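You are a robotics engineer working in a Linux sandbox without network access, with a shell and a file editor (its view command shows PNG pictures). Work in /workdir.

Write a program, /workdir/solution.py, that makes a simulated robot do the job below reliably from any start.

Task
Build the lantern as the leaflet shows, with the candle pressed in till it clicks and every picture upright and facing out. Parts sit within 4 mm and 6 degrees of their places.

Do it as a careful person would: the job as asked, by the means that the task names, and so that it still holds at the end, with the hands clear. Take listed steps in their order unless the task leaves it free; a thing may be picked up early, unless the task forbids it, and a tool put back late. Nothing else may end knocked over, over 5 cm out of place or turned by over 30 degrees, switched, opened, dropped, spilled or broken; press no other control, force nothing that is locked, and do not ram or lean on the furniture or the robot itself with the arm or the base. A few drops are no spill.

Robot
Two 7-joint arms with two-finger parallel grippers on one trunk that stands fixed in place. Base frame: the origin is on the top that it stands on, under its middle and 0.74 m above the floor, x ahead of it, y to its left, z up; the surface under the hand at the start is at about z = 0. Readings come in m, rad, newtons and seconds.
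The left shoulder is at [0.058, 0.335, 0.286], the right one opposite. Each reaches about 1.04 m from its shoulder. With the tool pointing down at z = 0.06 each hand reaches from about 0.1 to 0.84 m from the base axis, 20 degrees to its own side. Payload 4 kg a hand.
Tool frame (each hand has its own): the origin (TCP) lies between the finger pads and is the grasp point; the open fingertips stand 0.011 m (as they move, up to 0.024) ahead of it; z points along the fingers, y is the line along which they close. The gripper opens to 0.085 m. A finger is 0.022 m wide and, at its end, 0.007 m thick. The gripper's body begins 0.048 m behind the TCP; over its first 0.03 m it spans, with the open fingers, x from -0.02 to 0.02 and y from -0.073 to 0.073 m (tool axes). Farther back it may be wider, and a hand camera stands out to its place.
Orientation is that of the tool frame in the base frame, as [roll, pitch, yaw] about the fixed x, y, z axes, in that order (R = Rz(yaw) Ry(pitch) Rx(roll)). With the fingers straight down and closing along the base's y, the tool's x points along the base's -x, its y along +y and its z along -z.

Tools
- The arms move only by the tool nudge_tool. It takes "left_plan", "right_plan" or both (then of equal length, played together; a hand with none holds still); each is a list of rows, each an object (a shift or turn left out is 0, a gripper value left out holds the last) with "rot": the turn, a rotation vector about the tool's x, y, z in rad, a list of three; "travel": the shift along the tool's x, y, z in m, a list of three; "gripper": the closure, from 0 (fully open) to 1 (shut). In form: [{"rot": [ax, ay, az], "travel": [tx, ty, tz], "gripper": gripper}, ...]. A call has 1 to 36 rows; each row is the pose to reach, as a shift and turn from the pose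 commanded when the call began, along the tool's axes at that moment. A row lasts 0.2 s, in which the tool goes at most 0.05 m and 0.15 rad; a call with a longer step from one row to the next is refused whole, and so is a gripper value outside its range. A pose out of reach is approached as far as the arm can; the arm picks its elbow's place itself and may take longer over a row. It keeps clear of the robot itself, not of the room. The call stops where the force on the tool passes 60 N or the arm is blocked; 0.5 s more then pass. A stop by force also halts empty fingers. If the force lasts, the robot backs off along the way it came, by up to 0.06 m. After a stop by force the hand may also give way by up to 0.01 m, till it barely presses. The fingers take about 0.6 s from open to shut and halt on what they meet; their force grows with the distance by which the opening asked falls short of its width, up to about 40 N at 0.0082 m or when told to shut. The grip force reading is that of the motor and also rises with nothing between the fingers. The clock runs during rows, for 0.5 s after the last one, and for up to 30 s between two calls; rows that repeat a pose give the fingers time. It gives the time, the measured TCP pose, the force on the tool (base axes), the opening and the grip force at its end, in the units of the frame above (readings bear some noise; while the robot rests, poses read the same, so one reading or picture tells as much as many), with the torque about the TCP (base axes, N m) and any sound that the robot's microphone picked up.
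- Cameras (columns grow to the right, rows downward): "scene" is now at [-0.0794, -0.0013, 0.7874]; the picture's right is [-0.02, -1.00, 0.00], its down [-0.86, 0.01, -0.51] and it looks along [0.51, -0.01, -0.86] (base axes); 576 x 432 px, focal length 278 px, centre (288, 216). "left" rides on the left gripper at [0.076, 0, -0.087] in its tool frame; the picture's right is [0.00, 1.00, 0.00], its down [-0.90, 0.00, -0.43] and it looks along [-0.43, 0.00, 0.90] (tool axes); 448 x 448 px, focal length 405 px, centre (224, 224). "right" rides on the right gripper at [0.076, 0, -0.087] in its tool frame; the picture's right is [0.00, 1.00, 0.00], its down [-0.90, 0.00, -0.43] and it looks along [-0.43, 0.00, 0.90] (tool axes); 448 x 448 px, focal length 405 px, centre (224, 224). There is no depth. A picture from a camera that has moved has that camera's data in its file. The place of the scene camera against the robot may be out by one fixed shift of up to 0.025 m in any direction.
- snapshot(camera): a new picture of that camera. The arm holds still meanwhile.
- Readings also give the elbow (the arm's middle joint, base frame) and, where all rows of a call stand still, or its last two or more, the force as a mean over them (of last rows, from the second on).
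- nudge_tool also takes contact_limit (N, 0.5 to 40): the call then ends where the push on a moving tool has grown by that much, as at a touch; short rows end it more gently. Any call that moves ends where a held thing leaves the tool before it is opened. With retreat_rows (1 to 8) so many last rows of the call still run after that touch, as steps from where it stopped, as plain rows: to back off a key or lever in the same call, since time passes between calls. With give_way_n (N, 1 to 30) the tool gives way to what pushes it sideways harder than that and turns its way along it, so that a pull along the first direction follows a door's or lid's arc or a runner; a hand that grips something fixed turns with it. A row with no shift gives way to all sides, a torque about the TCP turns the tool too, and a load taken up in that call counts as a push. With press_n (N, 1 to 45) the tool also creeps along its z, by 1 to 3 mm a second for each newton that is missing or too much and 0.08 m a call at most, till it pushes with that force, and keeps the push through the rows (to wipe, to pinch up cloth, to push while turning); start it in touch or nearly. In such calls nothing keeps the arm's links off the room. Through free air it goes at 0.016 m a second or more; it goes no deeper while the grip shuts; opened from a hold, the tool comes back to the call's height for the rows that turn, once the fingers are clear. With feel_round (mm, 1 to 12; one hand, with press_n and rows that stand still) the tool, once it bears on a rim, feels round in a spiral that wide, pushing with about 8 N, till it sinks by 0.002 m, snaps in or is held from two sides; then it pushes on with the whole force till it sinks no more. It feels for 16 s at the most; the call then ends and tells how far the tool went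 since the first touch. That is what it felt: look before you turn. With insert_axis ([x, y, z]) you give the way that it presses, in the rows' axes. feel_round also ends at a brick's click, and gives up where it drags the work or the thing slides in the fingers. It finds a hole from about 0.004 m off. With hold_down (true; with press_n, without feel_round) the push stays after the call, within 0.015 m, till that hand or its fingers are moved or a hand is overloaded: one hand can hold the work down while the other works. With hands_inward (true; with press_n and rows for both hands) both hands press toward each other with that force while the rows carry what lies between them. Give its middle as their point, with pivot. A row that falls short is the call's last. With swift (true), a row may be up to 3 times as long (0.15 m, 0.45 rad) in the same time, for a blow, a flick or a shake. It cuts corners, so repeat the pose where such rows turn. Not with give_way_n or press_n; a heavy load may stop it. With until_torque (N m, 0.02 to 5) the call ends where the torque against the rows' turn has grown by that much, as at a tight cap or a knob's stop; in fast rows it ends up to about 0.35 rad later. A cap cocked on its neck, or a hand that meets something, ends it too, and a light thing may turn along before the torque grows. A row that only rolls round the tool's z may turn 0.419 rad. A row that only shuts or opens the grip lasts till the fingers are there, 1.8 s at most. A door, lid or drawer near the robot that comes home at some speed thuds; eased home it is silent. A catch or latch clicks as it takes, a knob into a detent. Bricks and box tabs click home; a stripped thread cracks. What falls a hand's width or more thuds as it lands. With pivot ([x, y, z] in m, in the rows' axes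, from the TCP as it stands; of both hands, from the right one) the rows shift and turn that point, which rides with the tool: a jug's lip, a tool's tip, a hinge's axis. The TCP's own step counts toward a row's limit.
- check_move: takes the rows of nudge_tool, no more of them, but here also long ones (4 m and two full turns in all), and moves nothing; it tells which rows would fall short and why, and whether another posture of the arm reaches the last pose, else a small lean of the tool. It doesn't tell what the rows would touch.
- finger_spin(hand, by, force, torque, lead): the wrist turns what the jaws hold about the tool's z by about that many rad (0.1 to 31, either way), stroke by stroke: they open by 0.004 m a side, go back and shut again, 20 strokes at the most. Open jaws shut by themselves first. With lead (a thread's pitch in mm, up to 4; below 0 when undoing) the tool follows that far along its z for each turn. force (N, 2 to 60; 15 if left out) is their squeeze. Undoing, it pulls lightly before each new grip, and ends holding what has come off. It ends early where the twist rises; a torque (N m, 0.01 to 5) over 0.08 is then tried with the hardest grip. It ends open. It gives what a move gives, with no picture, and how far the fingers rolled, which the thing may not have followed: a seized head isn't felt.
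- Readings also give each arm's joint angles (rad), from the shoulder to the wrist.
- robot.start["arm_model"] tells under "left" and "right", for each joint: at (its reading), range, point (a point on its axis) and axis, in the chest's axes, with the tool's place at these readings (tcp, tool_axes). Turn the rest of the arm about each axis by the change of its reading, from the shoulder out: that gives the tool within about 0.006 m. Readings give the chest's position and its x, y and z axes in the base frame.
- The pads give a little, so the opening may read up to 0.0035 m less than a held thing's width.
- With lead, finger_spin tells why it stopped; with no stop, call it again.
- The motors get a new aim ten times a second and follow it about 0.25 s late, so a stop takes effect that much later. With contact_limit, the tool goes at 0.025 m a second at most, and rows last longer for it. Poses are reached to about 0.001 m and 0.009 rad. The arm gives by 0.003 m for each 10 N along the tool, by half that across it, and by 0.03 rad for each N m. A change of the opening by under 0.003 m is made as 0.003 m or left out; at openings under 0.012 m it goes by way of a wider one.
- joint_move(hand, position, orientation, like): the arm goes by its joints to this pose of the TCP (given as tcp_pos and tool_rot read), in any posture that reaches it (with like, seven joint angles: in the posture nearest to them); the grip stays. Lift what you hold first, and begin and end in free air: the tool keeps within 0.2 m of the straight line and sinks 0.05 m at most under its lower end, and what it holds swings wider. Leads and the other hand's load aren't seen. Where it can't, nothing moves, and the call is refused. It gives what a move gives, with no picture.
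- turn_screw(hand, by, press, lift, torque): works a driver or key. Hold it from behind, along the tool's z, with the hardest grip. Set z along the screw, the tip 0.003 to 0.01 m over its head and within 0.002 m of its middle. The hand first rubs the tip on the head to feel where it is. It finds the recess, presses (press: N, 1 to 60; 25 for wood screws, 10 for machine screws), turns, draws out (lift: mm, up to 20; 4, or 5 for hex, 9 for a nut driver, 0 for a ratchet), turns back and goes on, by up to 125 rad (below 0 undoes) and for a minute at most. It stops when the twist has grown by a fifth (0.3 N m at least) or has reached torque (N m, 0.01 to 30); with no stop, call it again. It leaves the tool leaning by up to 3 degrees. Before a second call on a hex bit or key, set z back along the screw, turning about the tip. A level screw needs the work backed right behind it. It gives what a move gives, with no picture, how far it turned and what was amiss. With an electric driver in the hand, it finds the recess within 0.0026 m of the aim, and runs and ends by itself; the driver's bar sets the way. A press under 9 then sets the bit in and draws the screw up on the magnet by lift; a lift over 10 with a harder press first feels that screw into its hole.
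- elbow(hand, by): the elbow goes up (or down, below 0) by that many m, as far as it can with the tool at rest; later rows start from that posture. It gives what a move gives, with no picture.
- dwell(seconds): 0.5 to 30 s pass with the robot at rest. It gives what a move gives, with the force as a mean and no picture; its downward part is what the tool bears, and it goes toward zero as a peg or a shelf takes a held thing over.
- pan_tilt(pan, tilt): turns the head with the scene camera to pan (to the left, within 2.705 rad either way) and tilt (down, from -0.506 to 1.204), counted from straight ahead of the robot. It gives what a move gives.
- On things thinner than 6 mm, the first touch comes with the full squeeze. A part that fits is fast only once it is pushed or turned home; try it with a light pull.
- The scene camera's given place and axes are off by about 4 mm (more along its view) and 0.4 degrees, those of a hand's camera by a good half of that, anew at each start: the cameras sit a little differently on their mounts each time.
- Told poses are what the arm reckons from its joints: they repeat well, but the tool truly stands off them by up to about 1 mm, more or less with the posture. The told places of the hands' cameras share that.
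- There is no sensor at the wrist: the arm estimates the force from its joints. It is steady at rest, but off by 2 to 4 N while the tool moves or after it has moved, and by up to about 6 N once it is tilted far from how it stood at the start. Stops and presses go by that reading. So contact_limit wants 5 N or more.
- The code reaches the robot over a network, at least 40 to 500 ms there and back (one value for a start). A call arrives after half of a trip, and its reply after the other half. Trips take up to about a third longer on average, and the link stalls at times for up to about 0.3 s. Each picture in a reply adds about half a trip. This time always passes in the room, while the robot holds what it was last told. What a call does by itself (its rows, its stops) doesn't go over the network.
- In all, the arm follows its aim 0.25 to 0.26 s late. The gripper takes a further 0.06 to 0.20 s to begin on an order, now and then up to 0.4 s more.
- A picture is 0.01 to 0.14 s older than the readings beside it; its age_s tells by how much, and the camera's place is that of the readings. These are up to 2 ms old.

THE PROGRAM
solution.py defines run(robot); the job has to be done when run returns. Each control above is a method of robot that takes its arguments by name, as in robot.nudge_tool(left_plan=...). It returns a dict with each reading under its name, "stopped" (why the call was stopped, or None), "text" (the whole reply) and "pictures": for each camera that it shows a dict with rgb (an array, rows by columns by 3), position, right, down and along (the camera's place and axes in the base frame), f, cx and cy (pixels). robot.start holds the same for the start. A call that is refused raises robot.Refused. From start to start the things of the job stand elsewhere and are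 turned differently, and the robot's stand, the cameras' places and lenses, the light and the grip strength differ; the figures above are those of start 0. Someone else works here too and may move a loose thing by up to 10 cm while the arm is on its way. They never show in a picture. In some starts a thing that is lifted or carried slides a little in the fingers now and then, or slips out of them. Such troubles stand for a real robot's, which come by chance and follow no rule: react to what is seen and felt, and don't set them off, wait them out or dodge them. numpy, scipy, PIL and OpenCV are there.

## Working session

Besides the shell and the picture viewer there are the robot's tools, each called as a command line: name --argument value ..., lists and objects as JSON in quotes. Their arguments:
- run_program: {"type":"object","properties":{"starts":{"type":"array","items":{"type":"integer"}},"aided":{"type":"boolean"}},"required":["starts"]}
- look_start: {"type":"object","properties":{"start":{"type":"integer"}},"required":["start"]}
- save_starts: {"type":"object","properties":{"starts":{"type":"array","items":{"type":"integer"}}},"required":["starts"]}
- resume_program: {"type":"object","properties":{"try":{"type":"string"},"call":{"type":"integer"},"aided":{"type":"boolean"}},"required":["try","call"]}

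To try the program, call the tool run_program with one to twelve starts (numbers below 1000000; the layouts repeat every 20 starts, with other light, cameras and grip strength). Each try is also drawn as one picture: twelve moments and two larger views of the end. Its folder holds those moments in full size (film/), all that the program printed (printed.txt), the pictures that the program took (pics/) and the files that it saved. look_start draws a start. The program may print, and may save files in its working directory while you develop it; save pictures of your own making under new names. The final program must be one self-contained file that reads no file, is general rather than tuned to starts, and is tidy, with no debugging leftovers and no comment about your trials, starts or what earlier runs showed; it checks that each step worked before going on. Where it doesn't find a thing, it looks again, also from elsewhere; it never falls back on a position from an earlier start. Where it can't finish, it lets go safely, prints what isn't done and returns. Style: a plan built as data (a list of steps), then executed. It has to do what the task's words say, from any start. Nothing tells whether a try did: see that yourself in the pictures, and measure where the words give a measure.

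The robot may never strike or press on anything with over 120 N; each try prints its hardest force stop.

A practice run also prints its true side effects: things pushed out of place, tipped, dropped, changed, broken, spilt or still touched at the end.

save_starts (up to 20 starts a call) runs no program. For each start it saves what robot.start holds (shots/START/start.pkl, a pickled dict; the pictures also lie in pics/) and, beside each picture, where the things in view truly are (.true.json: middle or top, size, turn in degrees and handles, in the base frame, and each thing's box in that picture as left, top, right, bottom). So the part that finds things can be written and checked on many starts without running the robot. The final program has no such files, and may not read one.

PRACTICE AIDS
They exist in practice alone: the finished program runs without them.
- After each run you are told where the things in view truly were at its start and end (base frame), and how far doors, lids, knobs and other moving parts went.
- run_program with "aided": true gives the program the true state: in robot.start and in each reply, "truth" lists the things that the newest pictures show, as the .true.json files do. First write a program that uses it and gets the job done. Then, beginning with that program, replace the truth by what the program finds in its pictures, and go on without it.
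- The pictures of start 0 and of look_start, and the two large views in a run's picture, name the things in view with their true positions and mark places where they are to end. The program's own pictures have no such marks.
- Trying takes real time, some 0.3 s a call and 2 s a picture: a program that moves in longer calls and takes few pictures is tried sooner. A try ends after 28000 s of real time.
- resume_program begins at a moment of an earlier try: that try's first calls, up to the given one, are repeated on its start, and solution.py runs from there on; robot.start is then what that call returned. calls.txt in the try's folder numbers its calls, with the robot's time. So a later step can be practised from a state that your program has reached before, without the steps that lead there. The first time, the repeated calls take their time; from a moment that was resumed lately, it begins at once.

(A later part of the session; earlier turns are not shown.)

```bash
cd /workdir; cat src/c_vision.py src/d_arm.py
```

```text
# ---------------------------------------------------------------- seeing

class View:
    """One picture. With an arm, it takes that arm's camera correction and is partly hidden by its fingers."""

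    def __init__(self, picture, arm=None):
        axes = np.array([picture[k] for k in ("right", "down", "along")]).T
        self.told = shift(*picture["position"]) @ turn(*rotvec(axes))
        self.arm = arm
        self.fingers = [Thing(gripper(round(arm.opening / MM), False), arm.tool)] if arm else []
        self.f, self.centre = picture["f"], np.array([picture["cx"], picture["cy"]]) - 0.5
        rgb = cv2.GaussianBlur(np.asarray(picture["rgb"], np.float32), (0, 0), 0.8)
        self.size = np.array(rgb.shape[1::-1])
        self.contrast = rgb @ np.float32([[0.3, 1.5, 0], [0.4, -1.5, 0.7], [0.3, 0, -0.7]])
        log = np.log(rgb + 8)
        tone = np.array([log[..., 0] - log[..., 1], log[..., 2] - log[..., 1], log.mean(2)])
        board = tone[0] < np.percentile(tone[0], 2) + 0.12
        red, blue, self.light = tone - np.median(tone[:, board], axis=1)[:, None, None]
        green = red < 0.1
        brown = ~green & (self.light < np.minimum(4 * red - 1.35, 0.35))
        self.colours = dict(green=green, brown=brown, white=~green & ~brown & (red - blue < 0.28))

    @property
    def camera(self):
        return self.told @ self.arm.mount if self.arm else self.told

    def pixels(self, seen):
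        """The pixels of points given in the camera's frame."""
        return self.f * seen[..., :2] / np.maximum(seen[..., 2:], 1e-3) + self.centre

    def project(self, points):
        return self.pixels(apply(inv(self.camera), points))

    def ground(self, pixels, height):
        """Where the sight lines through the pixels meet a level plane."""
        rays = np.c_[(pixels - self.centre) / self.f, np.ones(len(pixels))] @ self.camera[:3, :3].T
        return self.camera[:3, 3] + rays * (height - self.camera[2, 3]) / rays[:, 2:]

    def read(self, image, points):
        """The values of an image at the points' pixels; outside it, those of its rim."""
        at = np.clip(self.project(points) + 0.5, 0, self.size - 1).astype(int)
        return image[at[..., 1], at[..., 0]]

    def cover(self, things):
        """The pixels that the things may take up."""
        mask = np.zeros(self.light.shape, np.uint8)
        for thing in things:
            for corners in thing.shape.corners:
                seen = apply(inv(self.camera) @ thing.pose, corners)
                if seen[:, 2].max() > 0.01:
                    outline = self.pixels(seen[seen[:, 2] > 0.01]).clip(-4000, 4000)
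                    cv2.fillConvexPoly(mask, cv2.convexHull(np.int32(outline.round())), 1)
        return cv2.dilate(mask, np.ones((7, 7), np.uint8)) > 0

    def evidence(self, colour, others):
        """1 where something new has that colour, -1 where nothing has, 0 where that can't be told."""
        image = np.where(self.colours[colour], 1.0, np.where(self.cover(others), 0.0, -1.0))
        image[self.cover(self.fingers + [thing for thing in others if thing.colour == colour])] = 0
        image = cv2.GaussianBlur(np.float32(image), (0, 0), 1.0)
        image[[0, -1]] = image[:, [0, -1]] = 0
        return image

    def free(self, points, others):
        """Which points lie in the picture and behind none of the others."""
        at = self.project(points)
        free = (at > 4).all(1) & (at < self.size - 5).all(1)
        for other in self.fingers + list(others):
            local = inv(other.pose)
            free[free] = ~other.shape.hides(apply(local, self.camera[:3, 3]), apply(local, points[free]))
        return free

    def samples(self, things, others):
        """The points and runs of the things' edges that this picture should show."""
        points, runs = [], []
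        for thing in things:
            shape = thing.shape
            sight = (inv(thing.pose) @ self.camera)[:3, 3] - shape.points
            outline = (sight * shape.left).sum(1) * (sight * shape.right).sum(1) < 0
            points.append(apply(thing.pose, shape.points[outline]))
            runs.append(shape.runs[outline] @ thing.pose[:3, :3].T)
        points, runs = np.vstack(points), np.vstack(runs)
        free = self.free(points, [*things, *others])
        return points[free], runs[free]

    def match(self, points, runs, M, reach):
        """Find the picture's edge beside each sample; M takes the samples into the camera's frame."""
        at = self.pixels(apply(M, points))
        run = self.pixels(apply(M, points + runs)) - at
        length = norm(run) + 1e-9
        across = run[:, ::-1] * [1, -1] / length[:, None]
        steps = np.arange(-reach - 1, reach + 1.1, 0.5)
        profile = np.mean([cv2.remap(self.contrast, np.float32((at + s * run)[:, None] + steps[:, None] * across[:, None]),
                                     None, cv2.INTER_CUBIC, borderMode=cv2.BORDER_REPLICATE)
                           for s in (-0.3, 0.0, 0.3)], axis=0)
        slope = norm(profile[:, 2:] - profile[:, :-2])
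        before, here, after, steps = slope[:, :-2], slope[:, 1:-1], slope[:, 2:], steps[2:-2]
        merit = np.sqrt(here) * ((here >= before) & (here > after)) * np.exp(-(steps / reach) ** 2)
        best = np.arange(len(at)), merit.argmax(1)
        before, here, after = before[best], here[best], after[best]
        offset = steps[best[1]] + 0.25 * (after - before) / np.maximum(2 * here - before - after, 1e-6)
        length = np.minimum(length, 4.0) / 4
        weight = (merit[best] > 0) * np.clip((here - 2) / 6, 0, 1) * length
        return at + np.clip(offset, -reach, reach)[:, None] * across, across, weight, length


def adjust(things, views, others, to_camera, spread, reaches):
    """Find the numbers x, expected within spread, that lay the things' edges on those of the pictures.

    to_camera(x, view) takes the things into that camera's frame. Also gives the share of edges found.
    """
    spread = np.array(spread, float)
    x = np.zeros(len(spread))
    used = [(view, *view.samples(things, others)) for view in views]
    used = [entry for entry in used if len(entry[1]) >= 20]
    if not used:
        return x, 0.0
    for reach in reaches:
        found = [view.match(points, runs, to_camera(x * spread, view), reach) for view, points, runs in used]
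        target, across, weight, length = map(np.concatenate, zip(*found))

        def miss(x):
            at = [view.pixels(apply(to_camera(x * spread, view), points)) for view, points, _ in used]
            return ((np.vstack(at) - target) * across).sum(1)

        error = miss(x)
        slopes = np.stack([miss(x + 0.01 * unit) - error for unit in np.eye(len(x))], 1) / 0.01
        step = np.zeros(len(x))
        for scale in np.geomspace(reach / 2, 0.5 + reach / 10, 6):
            trust = weight / (1 + ((error + slopes @ step) / scale) ** 2)
            step = -np.linalg.solve(slopes.T * trust @ slopes + np.eye(len(x)), slopes.T @ (trust * error) + x)
        x += step
    return x * spread, float(weight @ np.exp(-miss(x) ** 2) / length.sum())


def fit(things, views, others, frame, spread, reaches=(5, 3, 2, 2)):
    """The move that lays the things, as one body, on the pictures, and the share of their edges found.

    spread holds the doubt in shift along and turn about the axes of frame.
    """
    back = inv(frame)
    x, share = adjust(things, views, others, lambda x, view: inv(view.camera) @ frame @ twist(x) @ back,
                      spread, reaches)
    return frame @ twist(x) @ back, share


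@lru_cache(maxsize=None)
def probes(shape):
    """Points just inside a shape's surface, and points just outside it."""
    rng = np.random.default_rng(0)
    points = rng.uniform(shape.skin.min(0) - 7 * MM, shape.skin.max(0) + 7 * MM, (20000, 3))
    distance = shape.distance(points)
    return points[(distance < 0) & (distance > -4 * MM)][:100], points[(distance > 3 * MM) & (distance < 7 * MM)][:100]


def search(kind, views, others, centre, radius, standing):
    """Likely poses of a part within a radius of a point, best first, by its colour in the pictures."""
    rng = np.random.default_rng(0)
    shape = kind.shape
    maps = [(view, view.evidence(kind.colour, others)) for view in views]

    def merit(R, t):
        inside, outside = (points @ R.as_matrix().transpose(0, 2, 1) + t[:, None]
                           for points in np.subtract(probes(shape), shape.middle))
        total = sum(view.read(image, inside).mean(1) - 0.5 * view.read(image, outside).clip(0).mean(1)
                    for view, image in maps)
        return total - len(maps) * np.maximum(0, -inside[..., 2].min(1)) / 0.01

    line = np.arange(-radius, radius, 0.005)
    heights = np.arange(max(0.004, centre[2] - radius), centre[2] + min(radius, 0.15), 0.005) if not standing \
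        else [BOARD_TOP + shape.middle[2]]
    spots = np.stack(np.meshgrid(centre[0] + line, centre[1] + line, heights), -1).reshape(-1, 3)
    votes = np.array([view.read(cv2.dilate(image, np.ones((5, 5))), spots) for view, image in maps])
    spots = spots[(votes.min(0) > -0.5) & ((votes > 0.5).sum(0) >= min(2, len(maps)))]
    if not len(spots):
        return []
    count = min(40000, 60 * len(spots))
    t = spots[rng.integers(len(spots), size=count)]
    R = Rotation.from_rotvec(rng.uniform(-PI, PI, (count, 1)) * [0, 0, 1])
    if not standing:
        tips = np.where(rng.random((count, 1)) < 0.5, rng.choice(QUARTERS, (count, 1)), rng.uniform(0, PI, (count, 1)))
        spins = np.where(rng.random((count, 1)) < 0.6, 0.0, rng.uniform(-PI, PI, (count, 1)))
        R = R * Rotation.from_rotvec(tips * [0, 1, 0]) * Rotation.from_rotvec(spins * [0, 0, 1])
    scores = np.concatenate([merit(R[i:i + 2000], t[i:i + 2000]) for i in range(0, count, 2000)])
    chosen = []
    for i in np.argsort(-scores)[:5000]:
        if len(chosen) < 60 and (norm(t[chosen] - t[i]) < 0.03).sum() < (3 if standing else 12):
            chosen.append(i)
    R, t, scores = R[chosen], t[chosen], scores[chosen]
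    free = np.array([[1, 1, 0], [0, 0, 1]]) if standing else np.ones((2, 3))
    for size in np.geomspace(0.006, 0.0004, 150):
        moves = rng.normal(0, size, (2, len(t), 3)) * free[:, None] * (rng.random((2, len(t), 3)) < 0.5)
        R2, t2 = Rotation.from_rotvec(moves[1] * 30) * R, t + moves[0]
        scores2 = merit(R2, t2)
        better = scores2 > scores
        R = Rotation.from_quat(np.where(better[:, None], R2.as_quat(), R.as_quat()))
        t, scores = np.where(better[:, None], t2, t), np.maximum(scores, scores2)
    return [shift(*t[i]) @ turn(*R[int(i)].as_rotvec()) @ shift(*-shape.middle)
            for i in np.argsort(-scores) if scores[i] > 0.15]


def read_picture(pose, views, others):
    """A panel's pose with its picture upright on its x face, or None if the picture isn't seen."""
    y, z = (grid.ravel() for grid in np.meshgrid(np.linspace(-0.028, 0.028, 15), np.linspace(0.008, 0.080, 19)))
    best, found = 0.0, None
    for view, face in itertools.product(views, (pose, pose @ turn(z=PI))):
        eye = (inv(face) @ view.camera)[:3, 3] - PANEL.middle
        points = apply(face, np.c_[np.full(len(y), 0.0015), y, z])
        free = view.free(points, others)
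        if eye[0] > 0.15 * norm(eye) and free.mean() > 0.5:
            light = view.read(view.light, points).reshape(19, 15)
            free = free.reshape(19, 15)
            ink = np.abs(np.diff(light)) * (free[:, 1:] & free[:, :-1])
            low, high = ink[:9].sum() / (free[:9].sum() + 1), ink[10:].sum() / (free[10:].sum() + 1)
            if abs(low - high) > max(best, 0.012):
                best, found = abs(low - high), face if low > high else face @ shift(z=0.088) @ turn(x=PI)
    return found


# ---------------------------------------------------------------- moving

TRAVEL = 0.26
PARKS = {"left": (0.38, 0.26, 0.30), "right": (0.30, -0.58, 0.30)}
EYE, GAZE = np.array([0.076, 0.0, -0.087]), np.array([-0.43, 0.0, 0.903])


class Link:
    """The line to the robot; it keeps the last readings and what has been heard."""

    def __init__(self, robot):
        self.robot, self.readings, self.clicked = robot, robot.start, False

    def call(self, control, **arguments):
        try:
            reply = getattr(self.robot, control)(**arguments)
        except self.robot.Refused as refusal:
            raise Mishap(f"{control} was refused: {refusal}") from refusal
        if "left_tcp_pos" in reply:
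            self.readings = reply
        heard = [line for line in reply["text"].splitlines() if line.startswith("heard")]
        self.clicked |= any("snap" in line or "click" in line for line in heard)
        return reply


class Arm:
    """One arm with its gripper and camera."""

    def __init__(self, link, name):
        self.link, self.name, self.side = link, name, 1 if name == "left" else -1
        start = link.robot.start
        model = {key: np.array(start["arm_model"][name][key], float)
                 for key in ("at", "range", "point", "axis", "tcp", "tool_axes")}
        chest = shift(*start["chest position"]) @ turn(*rotvec(np.array(start["chest axes"]).T))
        self.rest, self.limits = model["at"], model["range"]
        self.points = apply(chest, model["point"])
        self.axes = model["axis"] @ chest[:3, :3].T / norm(model["axis"])[:, None]
        self.rest_tool = chest @ shift(*model["tcp"]) @ turn(*rotvec(model["tool_axes"].T))
        self.aim = self.tool            # its orientation is the one last commanded
        self.mount = np.eye(4)          # the camera's true pose against its told one
        self.held = self.grasp = None   # the part in the hand, and its pose in the tool frame
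        self.held_width = 0.0

    @property
    def tool(self):
        readings = self.link.readings
        angles = Rotation.from_euler("xyz", readings[self.name + "_tool_rot"])
        return shift(*readings[self.name + "_tcp_pos"]) @ turn(*angles.as_rotvec())

    @property
    def opening(self):
        return float(np.clip(self.link.readings[self.name + "_grip_width"], 0, 0.085))

    @property
    def hand(self):
        return Thing(gripper(round(self.opening / MM)), self.tool)

    def forward(self, angles):
        """The tool's pose and the joints' points and axes at these joint angles."""
        T, points, axes = np.eye(4), [], []
        for point, axis, angle in zip(self.points, self.axes, angles - self.rest):
            points.append(apply(T, point))
            axes.append(T[:3, :3] @ axis)
            T = T @ shift(*point) @ turn(*axis * angle) @ shift(*-point)
        return T @ self.rest_tool, np.array(points), np.array(axes)

    def swing(self, T):
        """The first and last joint's angles for a tool pose, with the elbow up."""
        x, y, _ = T[:3, 3] - 0.31 * T[:3, 2] - self.points[0]
        first = np.arctan2(-self.side * y, x)
        return first, wrap(PI - self.side * heading(T) - first)

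    def posture(self, T):
        """Joint angles that reach a pose with the elbow up and not far out, or None."""
        first, last = self.swing(T)
        angles = np.array([first, 0.5, 0.0, 1.7, 0.0, 0.9, last])
        for _ in range(40):
            tool, points, axes = self.forward(angles)
            error = np.r_[T[:3, 3] - tool[:3, 3], 0.3 * rotvec(T @ inv(tool)), -0.05 * angles[2]]
            if norm(error) < 2e-4:
                inside = (angles > self.limits[:, 0] + 0.04) & (angles < self.limits[:, 1] - 0.04)
                tucked = self.side * (points[3, 1] - points[0, 1]) < (0.08 if self.side > 0 else 0.3)
                return angles if inside.all() and abs(angles[6]) < 2.8 and tucked else None
            slopes = np.vstack([np.cross(axes, tool[:3, 3] - points).T, 0.3 * axes.T, 0.05 * np.eye(7)[2]])
            step = np.linalg.solve(slopes.T @ slopes + 1e-5 * np.eye(7), slopes.T @ error)
            angles = angles + step * min(1.0, 0.4 / np.abs(step).max())
        return None

    def reaches(self, *poses):
        return all(self.posture(T) is not None for T in poses)

    def route(self, start, goal, step):
        """Poses on the straight way to a goal, turning the way round that the wrist allows."""
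        spin = self.side * (sum(self.swing(start)) - sum(self.swing(goal)))
        rest = rotvec(inv(turn(z=spin) @ start) @ goal)
        way = goal[:3, 3] - start[:3, 3]
        count = int(max(norm(way) / step, (abs(spin) + norm(rest)) / 0.13)) + 1
        return [placed(turn(z=s * spin) @ start @ turn(*s * rest), start[:3, 3] + s * way)
                for s in np.arange(1, count + 1) / count]

    def glide(self, *goals, step=0.03, touch=None):
        """Go through the poses in straight lines. With touch, stop at that push and tell whether it came."""
        here = self.aim = placed(self.aim, self.tool[:3, 3])
        poses = []
        for goal in goals:
            poses += self.route(here, goal, step)
            here = goal
        while poses:
            rows = []
            while poses and len(rows) < 36 and (not rows or norm(rows[-1]["rot"]) < 2.2):
                here = poses.pop(0)
                move = inv(self.aim) @ here
                rows.append({"travel": move[:3, 3].tolist(), "rot": rotvec(move).tolist()})
            limit = {"contact_limit": touch} if touch else {}
            stopped = self.link.call("nudge_tool", **{self.name + "_plan": rows}, **limit)["stopped"]
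            short = norm(self.tool[:3, 3] - here[:3, 3]) > 0.02 or norm(rotvec(inv(self.tool) @ here)) > 0.05
            self.aim = self.tool if stopped or short else here
            self.check_hold()
            if stopped and touch:
                return True
            if stopped or short:
                raise Mishap(f"the {self.name} arm fell short: {stopped or 'out of reach'}")
        return False

    def slide(self, way, **options):
        """Shift the tool along the base's axes."""
        return self.glide(placed(self.aim, self.tool[:3, 3] + way), **options)

    def rise(self):
        if self.tool[2, 3] < TRAVEL - 0.02:
            self.slide([0, 0, TRAVEL - self.tool[2, 3]])

    def jump(self, T):
        """Go by the joints, high over everything, to above a pose."""
        T = raised(T, TRAVEL)
        angles = self.posture(T)
        if angles is None:
            raise Mishap(f"the {self.name} arm cannot reach there")
        self.rise()
        stopped = self.link.call("joint_move", hand=self.name, position=T[:3, 3].tolist(), like=angles.tolist(),
                                 orientation=Rotation.from_matrix(T[:3, :3]).as_euler("xyz").tolist())["stopped"]
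        self.aim = self.tool if stopped else T
        self.check_hold()
        if stopped:
            raise Mishap(f"the {self.name} arm was stopped: {stopped}")

    def park(self):
        home = shift(*PARKS[self.name]) @ turn(z=self.side * PI / 2) @ DOWN
        if norm(self.tool[:3, 3] - home[:3, 3]) > 0.01:
            self.jump(home)

    def set_opening(self, opening):
        self.link.call("nudge_tool", **{self.name + "_plan": [{"gripper": float(1 - min(opening / 0.085, 1))}]})

    def check_hold(self):
        """Keep the held part's pose up to date, and notice when it has gone."""
        part = self.held
        if part:
            part.pose = self.tool @ self.grasp
            if self.opening < 0.5 * self.held_width:
                self.held, part.lost = None, True
                raise Mishap(f"the {part.kind.name} slipped out of the {self.name} hand")

    def look(self):
        return View(self.link.call("snapshot", camera=self.name)["pictures"][self.name], self)

    def vantages(self, point, distance, count, obstacles):
        """Up to count poses, spread round a point, from which the camera looks at it."""
        poses = [shift(*point) @ turn(z=a) @ DOWN @ shift(*-EYE - distance * GAZE) for a in np.arange(12) * PI / 6]
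        poses = [T for T in poses if self.reaches(T, raised(T, TRAVEL)) and Thing(gripper(85), T).gap(obstacles) > 0.015]
        poses.sort(key=lambda T: -sum(self.swing(T)))
        return [poses[i] for i in sorted({k * len(poses) // count for k in range(count)})] if poses else []

    def look_from(self, poses):
        """Pictures from these poses, with the fingers wide open."""
        views = []
        if poses:
            self.jump(poses[0])
            if self.opening < 0.08:
                self.set_opening(0.085)
        for T in poses:
            self.glide(T, step=0.04)
            views.append(self.look())
        return views
```

```bash
cd /workdir; cat src/e_job.py | head -400
```

```text
# ---------------------------------------------------------------- the job

@dataclass(eq=False)
class Part(Thing):
    """A part of the kit, as far as it is known."""
    kind: Kind = None
    home: np.ndarray = None     # where it stood in the kit
    source: np.ndarray = None   # where the hand that holds it can put it back
    lost: bool = False
    oriented: bool = True       # false for a panel whose picture has not been seen


@dataclass
class Step:
    """Set a part of a kind into its seat, which is given in the frame of the lantern's base."""
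    name: str
    kind: str
    seat: np.ndarray


@dataclass
class Choice:
    """Which arm takes a part by which grip and, for a final grip, the seat turned to suit it."""
    arm: Arm
    grip: Grip
    seat: np.ndarray


def corner(x, y):
    return shift(x * HOLE * MM, y * HOLE * MM, 0.008)


def wall(facing):
    return turn(z=facing) @ shift(HOLE * MM, 0, 0.026)


PLAN = [
    Step("candle", "candle", shift(z=0.027)),
    Step("front right post", "post", corner(-1, -1)),
    Step("back right post", "post", corner(1, -1)),
    Step("front left post", "post", corner(-1, 1)),
    Step("back left post", "post", corner(1, 1)),
    Step("back panel", "panel", wall(0)),
    Step("left panel", "panel", wall(PI / 2)),
    Step("right panel", "panel", wall(-PI / 2)),
    Step("front panel", "panel", wall(PI)),
    Step("roof", "roof", shift(z=0.108)),
]

ATTEMPTS = 6
HOVER = 0.013
APPROACH = 0.055
GOOD_FIT = 0.4
TRIAL_OFFSETS = [(0, 0), (0, 0), (1, 0), (-1, 0), (0, 1), (0, -1)]
MEETING_POINTS = [(0.40, -0.05, 0.25), (0.40, -0.15, 0.25), (0.42, 0.03, 0.25)]


def level(T, period):
    """A standing thing's pose, flat on the board and turned as little as its symmetry allows."""
    return shift(T[0, 3], T[1, 3], BOARD_TOP) @ turn(z=wrap(np.arctan2(T[1, 0], T[0, 0]), period))


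def likenesses(kind, standing):
    """Changes of pose that a part's outline hardly shows."""
    about = shift(*kind.shape.middle)
    spins = [turn(z=a) for a in np.arange(4) * PI / 8] if kind.name == "post" else [np.eye(4)]
    tip = {"post": PI, "candle": PI, "panel": PI / 2}.get(kind.name)
    tips = [np.eye(4)] + ([about @ turn(x=tip) @ inv(about)] if tip and not standing else [])
    return [a @ b for a in tips for b in spins]


def recognise(kind, views, others, centre, radius, standing):
    """The pose of a part of that kind near a point, if the pictures show one."""
    tilt = 0.03 if kind.name == "panel" else 0.003
    spread = [0.004, 0.004, 0.0005, tilt, tilt, 0.1] if standing else [0.004] * 3 + [0.1] * 3
    tried, best, found = [], GOOD_FIT, None
    for guess in search(kind, views, others, centre, radius, standing):
        marks = apply(guess, kind.shape.skin)
        if len(tried) == 5 or any(np.abs(kind.shape.distance(apply(inv(T), marks))).max() < 0.004 for T in tried):
            continue
        tried.append(guess)
        for likeness in likenesses(kind, standing):
            pose = guess @ likeness
            for reaches in ((6, 4, 3), (3, 2)):
                hiding = others + ([Thing(kind.holder, pose)] if standing and kind.holder else [])
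                frame = pose if standing else pose @ shift(*kind.shape.middle)
                move, share = fit([Thing(kind.shape, pose)], views, hiding, frame, spread, reaches)
                pose = move @ pose
            if share > best:
                best, found = share, pose
    return found


class Builder:
    """Knows where everything is, and carries out the steps."""

    def __init__(self, robot):
        self.link = Link(robot)
        self.arms = [Arm(self.link, "right"), Arm(self.link, "left")]
        self.board = self.base = None
        self.fixtures, self.loose, self.built = [], [], []

    # ------------------------------------------------------------ what stands where

    def things(self, *without):
        every = [self.base, *self.built, *self.loose, *self.fixtures]
        return [t for t in every if t and t not in without and not getattr(t, "lost", False)]

    def other(self, arm):
        return self.arms[1 - self.arms.index(arm)]

    def scenery(self, arm, *without):
        """What may hide a part from this arm's camera."""
        return self.things(*without) + [self.other(arm).hand]

    def obstacles(self, arm, *without):
        """What this arm has to keep away from, but for the ground."""
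        giver = [self.other(arm).hand] if self.other(arm).held else []
        return self.things(*without) + giver + [Thing(LEAFLET_ZONE, self.board.pose)]

    def look_round(self, point, distance, count=3, arm=None):
        """Pictures of a point from several sides, by the given arm or else the better placed one."""
        arms = [arm] if arm else sorted(self.arms, key=lambda a: -a.side * (point[1] + 0.1))
        options = [(a, a.vantages(point, distance, count, self.obstacles(a))) for a in arms]
        arm, poses = max(options, key=lambda option: len(option[1]))
        if not self.other(arm).held:
            self.other(arm).park()
        return arm.look_from(poses)

    def find_board(self):
        """The kit board and the likely places of the lantern's base, from the head camera."""
        for pan, tilt in ((0.0, 1.05), (0.4, 0.95), (-0.4, 0.95), (0.0, 0.75)):
            self.link.call("pan_tilt", pan=pan, tilt=tilt)
            view = View(self.link.call("snapshot", camera="scene")["pictures"]["scene"])
            green = cv2.morphologyEx(np.uint8(view.colours["green"]), cv2.MORPH_OPEN, np.ones((3, 3)))
            for outline in cv2.findContours(green, cv2.RETR_EXTERNAL, cv2.CHAIN_APPROX_NONE)[0]:
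                rim = np.float32(view.ground(outline[:, 0], BOARD_TOP)[:, :2])
                centre, (length, width), angle = cv2.minAreaRect(rim)
                if abs(min(length, width) - 0.30) < 0.06 and abs(max(length, width) - 0.76) < 0.12:
                    yaw = wrap(np.radians(angle) + PI / 2 * (length > width), PI)
                    self.board = Thing(BOARD, shift(*centre) @ turn(z=yaw))
                    guesses = search(KINDS["base"], [view], [], centre, 0.42, True)
                    guesses = [T[:3, 3] for T in guesses if BOARD.distance(apply(inv(self.board.pose), T[:3, 3:].T)) < 0.02]
                    return guesses + [self.board.middle]
        raise Stuck("the kit board is not in sight")

    def find_base(self, guesses, arm):
        """Look at the likely places till the base is there."""
        seen = []
        for guess in guesses:
            if all(norm(guess - place) > 0.06 for place in seen):
                seen.append(guess)
                views = self.look_round(guess, 0.32, 1, arm)
                pose = recognise(KINDS["base"], views, [], guess, 0.12, True) if views else None
                if pose is not None:
                    self.base = Thing(BASE, level(pose, PI / 2), "brown")
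                    return
        raise Stuck("the lantern's base is not in sight")

    def calibrate(self, arm):
        """Find how a hand camera sits on its mount, from pictures of the base from four sides."""
        views = self.look_round(apply(self.base.pose, np.array([0, 0, 0.026])), 0.24, 4, arm)
        frame = self.base.pose
        spread = [0.003] * 3 + [0.005] * 3 + [0.01, 0.01, 0.0002, 0.0005, 0.0005, 0.05]
        x, share = adjust([self.base], views, [], lambda x, view: inv(view.told @ twist(x[:6])) @ frame @ twist(x[6:])
                          @ inv(frame), spread, (16, 10, 6, 4, 3, 2, 2))
        if share < GOOD_FIT or len(views) < 3:
            raise Mishap("the base was not where it had been")
        arm.mount, self.base.pose = twist(x[:6]), level(frame @ twist(x[6:]), PI / 2)

    def survey(self):
        """Find the board, the base and every part."""
        for arm in self.arms:
            arm.park()
        self.base, self.fixtures, self.loose = None, [], []
        self.find_base(self.find_board(), self.arms[0])
        views = []
        for arm in self.arms:
            self.calibrate(arm)
            views += self.look_round(apply(self.board.pose, np.array([0, 0.2 * arm.side, 0.03])), 0.45, 3, arm)
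        spread = [0.02, 0.02, 0.0005, 0.001, 0.001, 0.03]
        move, share = fit([self.board], views, [], self.board.pose, spread, (40, 20, 10, 5, 3))
        if share > GOOD_FIT:
            self.board.pose = move @ self.board.pose
        for kind in list(KINDS.values())[1:]:
            for _ in range(kind.count):
                pose = recognise(kind, views, self.things(), self.board.middle, 0.45, True)
                part = Part(kind.shape, self.board.pose, kind.colour, kind, lost=pose is None)
                self.loose.append(part)
                if pose is not None:
                    self.note(part, pose, views)
                    part.home = part.pose
                    if kind.holder:
                        self.fixtures.append(Thing(kind.holder, level(pose, 2 * PI)))
        return True

    def note(self, part, pose, views):
        """Take down a part's pose; for a panel, also which way its picture stands."""
        if part.kind.name == "panel":
            upright = read_picture(pose, views, self.things(part) + [arm.hand for arm in self.arms if arm.held])
            part.oriented = upright is not None
            pose = upright if part.oriented else pose
        if part.kind.name == "candle":
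            lying = abs(pose[2, 2]) < 0.95
            pose = pose @ turn(z=np.arctan2(pose[2, 1], pose[2, 0]) if lying else np.arctan2(pose[0, 1], pose[0, 0]))
        part.pose, part.lost = pose, False

    def find_again(self, part):
        """Look for a part round its last known place, then all over the table."""
        sweep = [apply(self.board.pose, np.array([x, y, 0])) for x in (0, -0.12) for y in (0, -0.3, 0.3)]
        for place in [part.middle * [1, 1, 0], *sweep]:
            views = self.look_round(place + [0, 0, 0.02], 0.45)
            self.follow_base(views)
            others = self.things(part)
            pose = recognise(part.kind, views, others, place, 0.25, False) if views else None
            if pose is not None:
                middle = apply(pose, part.shape.middle)
                views += self.look_round(middle, 0.28)
                pose = recognise(part.kind, views[-3:], others, middle, 0.03, False)
            if pose is not None:
                self.note(part, pose, views)
                return
        raise Stuck(f"the {part.kind.name} is nowhere in sight")

    def follow_base(self, views, *hiding):
        """Measure the base, with all that is built on it, anew. Tells whether the pictures show it."""
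        lantern = [self.base, *self.built]
        others = self.things(*lantern, *hiding) + list(hiding)
        frame = level(self.base.pose, 2 * PI)
        move, share = fit(lantern, views, others, frame, [0.002, 0.002, 0.0003, 0.001, 0.001, 0.015], (8, 5, 3, 2, 2))
        if share >= GOOD_FIT:
            self.move_lantern(level(move @ frame, 2 * PI))
        return share >= GOOD_FIT

    def find_lantern(self, arm):
        """Look for the base with this arm, when it is no longer where it stood."""
        old = self.base.pose
        for place in (self.base.middle, *(apply(self.board.pose, np.array([0, y, 0])) for y in (-0.2, 0.2))):
            self.other(arm).park()
            views = self.look_round(place, 0.42, 3, arm)
            for guess in [old, *search(KINDS["base"], views, self.things(self.base, *self.built), place, 0.2, True)[:8]]:
                self.move_lantern(level(guess, PI / 2))
                if self.follow_base(views) and self.follow_base(views):
                    return arm.park()
            self.move_lantern(old)
        raise Stuck("the lantern's base is no longer in sight")

    def move_lantern(self, pose):
        move = pose @ inv(self.base.pose)
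        for thing in (self.base, *self.built):
            thing.pose = move @ thing.pose

    # ------------------------------------------------------------ choosing how to take a part

    def is_clear(self, arm, part, tool, opening, margin):
        hand = Thing(gripper(round(opening / MM)), tool)
        ground = [self.board, Thing(TABLE, np.eye(4))]
        low = hand.shape.skin[apply(tool, hand.shape.skin)[:, 2] < 0.02]
        sunk = len(low) and min(g.shape.distance(apply(inv(g.pose) @ tool, low)).min() for g in ground) < -1.5 * MM
        return not sunk and hand.gap(self.obstacles(arm, part)) > margin

    def can_take(self, arm, part, grip):
        tool = part.pose @ grip.pose
        way = [tool @ shift(z=-back) for back in (0, 0.015, 0.035, APPROACH)]
        return (all(self.is_clear(arm, part, T, grip.opening, 0.5 * MM) for T in way)
                and self.is_clear(arm, part, tool, grip.width, 0.0)
                and arm.reaches(tool, way[-1], raised(way[-1], TRAVEL), raised(tool, 0.22)))

    def can_set(self, arm, part, seat, grip):
        tool = self.base.pose @ seat @ grip.pose
        return self.is_clear(arm, part, tool, grip.opening, 2 * MM) and arm.reaches(tool, raised(tool, TRAVEL))

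    def final_choice(self, part, step, arms):
        """The easiest way to take a part so that it can be set in at once, or None."""
        options = []
        for arm, grip, angle in itertools.product(arms, part.kind.grips, part.kind.turns):
            seat = step.seat @ turn(z=angle)
            start, end = part.pose @ grip.pose, self.base.pose @ seat @ grip.pose
            if grip.final and lean(start) < 1.1:
                wrists = np.array([arm.swing(start)[1], arm.swing(end)[1]])
                inward = end[:3, 0] @ (self.base.middle - end[:3, 3])
                cost = (4 * (lean(start) + lean(end)) + 0.1 * np.abs(wrists).sum() + 0.1 * np.ptp(wrists)
                        - 10 * inward - 2 * arm.side * (start[1, 3] + 0.05))
                options.append((cost, Choice(arm, grip, seat)))
        takes = lru_cache(maxsize=None)(lambda arm, grip: self.can_take(arm, part, grip))
        return next((c for _, c in sorted(options, key=lambda option: option[0])
                     if takes(c.arm, c.grip) and self.can_set(c.arm, part, c.seat, c.grip)), None)

    def meeting(self, giver, grasp):
        """A pose in which one hand can hold a part out to the other, or None."""
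        options = []
        for point, yaw in itertools.product(MEETING_POINTS, np.arange(8) * PI / 4):
            tool = shift(*point) @ turn(z=yaw) @ inv(grasp)
            if tool[1, 2] * giver.side < -0.4:
                options.append((tool[1, 2] * giver.side - 0.5 * tool[0, 2], tool))
        return next((tool for _, tool in sorted(options, key=lambda option: option[0])
                     if giver.reaches(tool, tool @ shift(z=-0.08))), None)

    def passing_choice(self, part):
        """The easiest way to take a part that lies badly, to pass it to the other hand, or None."""
        options = [(grip.cost + lean(tool) + 0.05 * abs(arm.swing(tool)[1]) - arm.side * (tool[1, 3] + 0.05), arm, grip)
                   for arm in self.arms for grip in part.kind.grips for tool in [part.pose @ grip.pose]
                   if not grip.final and lean(tool) < 1.0]
        return next((Choice(arm, grip, None) for _, arm, grip in sorted(options, key=lambda option: option[0])
                     if self.can_take(arm, part, grip)
                     and self.meeting(arm, inv(grip.pose)) is not None), None)

    # ------------------------------------------------------------ handling a part

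    def take(self, part, arm, grip):
        """Look at a part from close by, and close the fingers on it."""
        giver = self.other(arm)
        if not giver.held:
            giver.park()
        above = part.pose @ grip.pose @ shift(z=-APPROACH)
        arm.jump(shift(z=0.06) @ above)
        arm.set_opening(grip.opening)
        arm.glide(above)
        spread = [0.0015, 0.0015, 0.0005, 0.005, 0.005, 0.02]
        move, share = fit([part], [arm.look()], self.scenery(arm, part), shift(*part.middle), spread, (6, 4, 3, 2))
        if share < GOOD_FIT:
            part.lost = not giver.held
            raise Mishap(f"the {part.kind.name} is not where it was")
        part.pose = move @ part.pose
        tool = part.pose @ grip.pose
        arm.glide(tool @ shift(z=-0.03))
        arm.glide(tool, step=0.005, touch=10)
        if norm(arm.tool[:3, 3] - tool[:3, 3]) < 0.004:
            arm.set_opening(0.0)
        if arm.opening < 0.001 or abs(arm.opening - grip.width) > 0.004:
            arm.set_opening(grip.opening)
            arm.glide(arm.tool @ shift(z=-APPROACH))
            part.lost = not giver.held
            raise Mishap(f"the fingers missed the {part.kind.name}")
        off = inv(arm.tool) @ tool
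        arm.grasp = shift(off[0, 3], 0, off[2, 3]) @ turn(y=rotvec(off)[1]) @ inv(grip.pose)
        arm.held, arm.held_width = part, arm.opening
        part.source = part.home if giver.held else part.pose

    def measure_grasp(self, arm, view):
        """Measure how the held part sits in the fingers; it may have slid."""
        part, tool = arm.held, arm.tool
        others, results = self.scenery(arm, part), []
        for slide in np.array([0, 3, 6, 9, 12, 16, 20, -3, -6, -10]) * MM:
            guess = Thing(part.shape, shift(z=-slide) @ tool @ arm.grasp)
            spread = [0.0005, 0.0003, 0.002, 0.005, 0.005, 0.01]
            move, share = fit([guess], [view], others, tool, spread, (5, 3, 2))
            results.append((share - abs(slide), move @ guess.pose))
        share, pose = max(results, key=lambda result: result[0])
        if share > 0.3:
            part.pose, arm.grasp = pose, inv(tool) @ pose
        return share > 0.3

    def draw_out(self, arm):
        """Lift the part just taken out of whatever it stands in."""
        axis = arm.held.pose[:3, 2]
        arm.slide(0.028 * (axis if axis[2] > 0.98 else np.array([0, 0, 1])), step=0.01)

    def carry(self, arm, goal):
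        """Bring the held part over a tool pose, no higher than it takes to clear everything."""
        part = arm.held
        obstacles = self.obstacles(arm, part) + [self.board]
        for height in np.arange(goal[2, 3], 0.32, 0.01):
            start, end = raised(arm.aim, height), raised(goal, height)
            way = [start, *arm.route(start, end, 0.02)]
            if all(min(Thing(part.shape, T @ arm.grasp).gap(obstacles), Thing(arm.hand.shape, T).gap(obstacles)) > 0.016
                   for T in way) and arm.reaches(*way):
                arm.glide(start)
                self.measure_grasp(arm, arm.look())
                return arm.glide(end)
        return arm.jump(raised(goal, 0.32))

    def pass_over(self, part, step, giver):
        """Hold the part upright, and let the other hand take it by its top."""
        taker = self.other(giver)
        for _ in range(3):
            tool = self.meeting(giver, giver.grasp)
            if tool is None:
                break
            taker.park()
            giver.jump(tool)
            views = self.look_round(part.middle, 0.3, 3, taker)
            move, share = fit([part], views, [giver.hand], shift(*part.middle), [0.004] * 3 + [0.05] * 3, (12, 8, 5, 3, 2))
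            pose = move @ part.pose if share > 0.6 else recognise(part.kind, views, [giver.hand], part.middle, 0.04, False)
            if pose is None:
                break
            self.note(part, pose, views)
            giver.grasp = inv(giver.tool) @ part.pose
            choice = self.final_choice(part, step, [taker]) if part.oriented else None
            if choice:
                self.take(part, taker, choice.grip)
                giver.held = None
                giver.set_opening(giver.opening + 0.016)
                giver.glide(giver.aim @ shift(z=-0.08))
                giver.park()
                return choice
        raise Mishap(f"the hands could not pass the {part.kind.name} over")
```

```bash
cd /workdir; cat src/e_job.py | tail -n +401; cat dev/tail.py; cat mk.sh
```

```text
    def fetch(self, part, step):
        """Get a part into a hand, in a grip from which it can be set in."""
        if not part.oriented and abs(part.pose[2, 0]) < 0.9:
            self.note(part, part.pose, self.look_round(part.middle, 0.28, 4))
        choice = part.oriented and self.final_choice(part, step, self.arms) or self.passing_choice(part)
        if not choice:
            part.lost = True
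            raise Mishap(f"no hand can get at the {part.kind.name}")
        self.take(part, choice.arm, choice.grip)
        self.draw_out(choice.arm)
        return choice if choice.grip.final else self.pass_over(part, step, choice.arm)

    def take_aim(self, arm):
        """Measure the held part and the base in one picture."""
        view = arm.look()
        self.measure_grasp(arm, view)
        return self.follow_base([view], arm.held)

    def set_in(self, part, arm, seat):
        """Carry the held part to its seat and push it in."""
        kind = part.kind

        def tool_at(height):
            return shift(z=height) @ self.base.pose @ seat @ inv(arm.grasp)

        def way_to(height, offset):
            return (self.base.pose @ seat)[:3, 3] + [*np.multiply(offset, MM), height] - part.pose[:3, 3]

        self.carry(arm, tool_at(kind.lead + HOVER))
        if not self.take_aim(arm):
            arm.park()
            self.find_lantern(self.other(arm))
            self.carry(arm, tool_at(kind.lead + HOVER))
            self.take_aim(arm)
        for offset in TRIAL_OFFSETS:
            arm.glide(tool_at(kind.lead + HOVER), step=0.02)
            self.take_aim(arm)
            if not arm.slide(way_to(kind.lead + 0.004, offset), step=0.004, touch=8):
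                arm.slide(way_to(kind.lead + 0.002, offset) * [1, 1, 0] + [0, 0, -0.002], step=0.004, touch=8)
                arm.slide([0, 0, way_to(-0.004 - 0.0003 * kind.push, offset)[2]], step=0.004, touch=kind.push)
            if -way_to(0, offset)[2] > 0.002:
                self.measure_grasp(arm, arm.look())
            if -way_to(0, offset)[2] < min(0.45 * kind.lead, 0.02) or (kind.name == "candle" and self.link.clicked):
                return
            arm.slide([0, 0, way_to(kind.lead + HOVER, offset)[2]], step=0.01)
        raise Mishap(f"the {kind.name} would not go in")

    def let_go(self, arm):
        """Open the fingers and lift them clear."""
        arm.held = None
        arm.set_opening(arm.opening + 0.014)
        arm.slide([0, 0, 0.03], step=0.01)
        arm.slide([0, 0, 0.07])

    def height_over_seat(self, part, seat, views):
        """How high the pictures show a part over its seat, or None if they don't show it there."""
        self.follow_base(views, part)
        frame, results = self.base.pose @ seat, []
        play = 0.002 if part.kind.name == "roof" else 0.0004
        for height in np.arange(0, min(part.kind.lead + 0.002, 0.025), 0.003):
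            guess = Thing(part.shape, shift(z=height) @ frame)
            move, share = fit([guess], views, self.things(part), guess.pose, [play, play, 0.002, 0.01, 0.01, 0.02])
            results.append((share - 5 * height, move @ guess.pose))
        share, pose = max(results, key=lambda result: result[0])
        off = inv(frame) @ pose
        return off[2, 3] if share > GOOD_FIT and norm(off[:2, 3]) < 0.003 and norm(rotvec(off)) < 0.05 else None

    def press(self, part, seat):
        """Press a part home with the fingertips."""
        opening = 0.016 if part.kind.name == "candle" else 0.0
        crown = self.base.pose @ seat @ shift(z=part.kind.crown + fingertip(opening))
        for arm, angle in itertools.product(self.arms, QUARTERS):
            tool = crown @ turn(z=angle) @ DOWN
            if arm.reaches(tool, raised(tool, TRAVEL)) and self.is_clear(arm, part, tool, opening, 2 * MM):
                self.other(arm).park()
                arm.jump(tool)
                arm.set_opening(opening)
                arm.glide(shift(z=0.035) @ tool)
                arm.slide([0, 0, -0.05], step=0.004, touch=part.kind.push + 8)
                return arm.rise()

    def secure(self, part, seat, views):
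        """Tell whether a part sits home, after pressing it there if it stands high."""
        for pressed in (False, True):
            height = self.height_over_seat(part, seat, views)
            if height is None:
                return False
            if height < 0.002 and (self.link.clicked or part.kind.name != "candle" or pressed):
                return True
            if not pressed:
                self.press(part, seat)
                views = self.look_round(apply(self.base.pose @ seat, part.shape.middle), 0.3)
        return False

    def put_back(self, arm):
        """Return the held part to where it came from, or else lower it till it stands on something."""
        part = arm.held
        places = [part.source @ turn(z=a) @ inv(arm.grasp) for a in QUARTERS[::2] if part.source is not None]
        places = [T for T in places if lean(T) < 1.1 and arm.reaches(T, raised(T, TRAVEL))]
        arm.rise()
        if places:
            self.carry(arm, shift(z=0.03) @ places[0])
            arm.glide(shift(z=0.03) @ places[0])
        arm.slide([0, 0, -apply(part.pose, part.shape.skin)[:, 2].min()], step=0.004, touch=8)
        part.lost = True
        self.let_go(arm)

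    def clear_hands(self):
        """Put down whatever is held, and lift both hands."""
        for arm in sorted(self.arms, key=lambda a: a.held is not None):
            try:
                if arm.held:
                    self.other(arm).park()
                    self.put_back(arm)
                arm.rise()
            except Mishap as mishap:
                print(f"While clearing the hands, {mishap}.")

    # ------------------------------------------------------------ the steps

    def place(self, part, step):
        """One go at a step. Tells whether the part sits."""
        if part.lost and part.source is not None and norm((part.pose - self.base.pose @ step.seat)[:2, 3]) < 0.02:
            if self.secure(part, step.seat, self.look_round(apply(self.base.pose @ step.seat, part.shape.middle), 0.3)):
                return True
        if part.lost:
            self.find_again(part)
        choice = self.fetch(part, step)
        arm = choice.arm
        self.set_in(part, arm, choice.seat)
        self.let_go(arm)
        aside = shift(*0.07 * (self.base.pose @ step.seat)[:3, 0] * (part.kind.name == "panel")) @ arm.aim
        if arm.reaches(aside):
            arm.glide(aside)
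        part.lost = True
        return self.secure(part, choice.seat, [arm.look()])

    def perform(self, step):
        part = min((p for p in self.loose if p.kind.name == step.kind),
                   key=lambda p: (p.lost, norm(p.middle - self.base.middle)))
        if self.persist(step.name, lambda: self.place(part, step)):
            self.loose.remove(part)
            self.built.append(Thing(part.shape, self.base.pose @ step.seat, part.colour))

    def persist(self, name, action):
        """Repeat an action till it works, clearing up after each mishap."""
        for _ in range(ATTEMPTS):
            try:
                if action():
                    return True
                print(f"{name}: it does not sit as it should.")
            except Mishap as mishap:
                print(f"{name}: {mishap}.")
            self.clear_hands()
        raise Stuck(f"{name} failed {ATTEMPTS} times")


def run(robot):
    builder, undone = Builder(robot), list(PLAN)
    try:
        builder.persist("survey", builder.survey)
        while undone:
            builder.perform(undone[0])
            undone.pop(0)
    except Stuck as reason:
        print(f"Stopped: {reason}. Not done: {', '.join(step.name for step in undone)}.")
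        builder.clear_hands()
    else:
        print("The lantern is built.")
    for arm in builder.arms:
        try:
            if not arm.held:
                arm.park()
        except Mishap as mishap:
            print(f"While parking, {mishap}.")


# ======== dev only ========
import builtins, pickle, time, traceback, sys
from PIL import Image
np.set_printoptions(precision=4, suppress=True, linewidth=200)
_S = dict(n=0, t0=time.time(), truth=[], link=None)
def log(*a):
    with open('log.txt', 'a') as f: builtins.print(f"{_S['link'].readings['time_s'] if _S['link'] else 0:6.1f}", *a, file=f)
def print(*a):
    log('PRINT', *a); builtins.print(*a)
def mm(v): return np.round(np.array(v) * 1000, 1)
def desc(T): return f"{mm(T[:3, 3])} r{np.round(rotvec(T), 3)}"
_call = Link.call
def call(self, control, **k):
    _S['link'] = self
    r = _call(self, control, **k); _S['reply'] = r
    heard = [l for l in r['text'].splitlines() if l.startswith('heard')]
    if r['stopped'] or heard: log('   ', control, str(r['stopped'])[:110], heard)
    return r
Link.call = call
_look = Arm.look
def look(self):
    v = _look(self); _S['n'] += 1; r = dict(_S['reply'])
    v.name = f"{_S['n']:03d}"; v.truth = r.get('truth', [])
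    r.update(tool=self.tool, opening=self.opening, mount=self.mount, why=sys._getframe(1).f_code.co_name)
    b = _S.get('b')
    if b: r['things'] = [(next((k for k, x in KINDS.items() if x.shape is t.shape), 'fix'), t.pose) for t in b.things()]
    pickle.dump(r, open(f'v_{v.name}.pkl', 'wb')); _S['view'] = v
    return v
Arm.look = look
def tr(name, near):
    c = [o for o in getattr(_S.get('view'), 'truth', []) if name in o['name']]
    if not c: return ''
    o = min(c, key=lambda o: norm(np.array(o['centre']) - near))
    return f"| true-est {mm(np.array(o['centre']) - near)} tilt {o['tilt']} yaw {o['yaw']}"
_fit = fit
def fit(things, views, others, frame, spread, reaches=(5, 3, 2, 2)):
    move, share = _fit(things, views, others, frame, spread, reaches)
    _S.setdefault('shares', []).append(round(share, 2))
    return move, share
def wrapm(name, after):
    f = getattr(Builder, name)
    def g(self, *a, **k):
        _S['b'] = self; _S['shares'] = []
        pre = dict(base=self.base.pose.copy() if self.base else None, grasp=a[0].grasp if a and isinstance(a[0], Arm) else None, t=time.time())
        r = f(self, *a, **k)
        after(self, r, pre, *a)
        return r
    setattr(Builder, name, g)
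vn = lambda: getattr(_S.get('view'), 'name', '')
wrapm('calibrate', lambda b, r, p, arm: log('calib', arm.name, desc(arm.mount), 'base', desc(b.base.pose), tr('base', b.base.middle)))
wrapm('survey', lambda b, r, p: [log('board', desc(b.board.pose))] + [log('part', x.kind.name, desc(x.pose), 'lost' * x.lost, 'unread' * (not x.oriented)) for x in b.loose])
wrapm('follow_base', lambda b, r, p, *a: log('   base', vn(), _S['shares'], mm(b.base.pose[:2, 3] - p['base'][:2, 3]), round(rotvec(b.base.pose)[2], 4), tr('base', b.base.middle)))
wrapm('measure_grasp', lambda b, r, p, arm, v: log('   grasp', vn(), max(_S['shares']), 'foot', mm(arm.grasp[:3, 3]), 'd', mm((arm.grasp - p['grasp'])[:3, 3]), mm(rotvec(arm.grasp @ inv(p['grasp']))), tr(arm.held.kind.name, arm.held.middle)))
wrapm('take', lambda b, r, p, part, arm, grip: log('take', part.kind.name, arm.name, vn(), _S['shares'], 'head', round(heading(arm.tool), 2), 'lean', round(lean(arm.tool), 2), 'final' * grip.final, 'w', arm.opening, b.link.readings[arm.name + '_grasp_force'], desc(part.pose), tr(part.kind.name, part.middle)))
wrapm('set_in', lambda b, r, p, part, arm, seat: log('set', part.kind.name, 'head', round(heading(arm.tool), 2), 'off', mm((part.pose - b.base.pose @ seat)[:3, 3]), 'F', b.link.readings[arm.name + '_wrist_force']))
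wrapm('height_over_seat', lambda b, r, p, part, *a: log('seat', part.kind.name, vn(), _S['shares'][-9:], None if r is None else mm(r), tr(part.kind.name, part.middle)))
wrapm('find_again', lambda b, r, p, part: log('found', part.kind.name, vn(), max(_S['shares']), desc(part.pose), 'up', np.round(part.pose[:3, 2], 2), 'x', np.round(part.pose[:3, 0], 2), part.oriented, tr(part.kind.name, part.middle), round(time.time() - p['t'])))
wrapm('press', lambda b, r, p, part, *a: log('PRESSED', part.kind.name))
wrapm('put_back', lambda b, r, p, *a: log('PUT BACK'))
wrapm('find_lantern', lambda b, r, p, *a: log('LANTERN FOUND', desc(b.base.pose)))
_run = run
def run(robot):
    try: _run(robot)
    except Exception:
        log(traceback.format_exc()); builtins.print(traceback.format_exc()[-500:])
    log('real', round(time.time() - _S['t0']))
#!/bin/sh
cd /workdir; cat src/[a-e]_*.py "$@" > solution.py; python -m py_compile solution.py && wc -l solution.py
```

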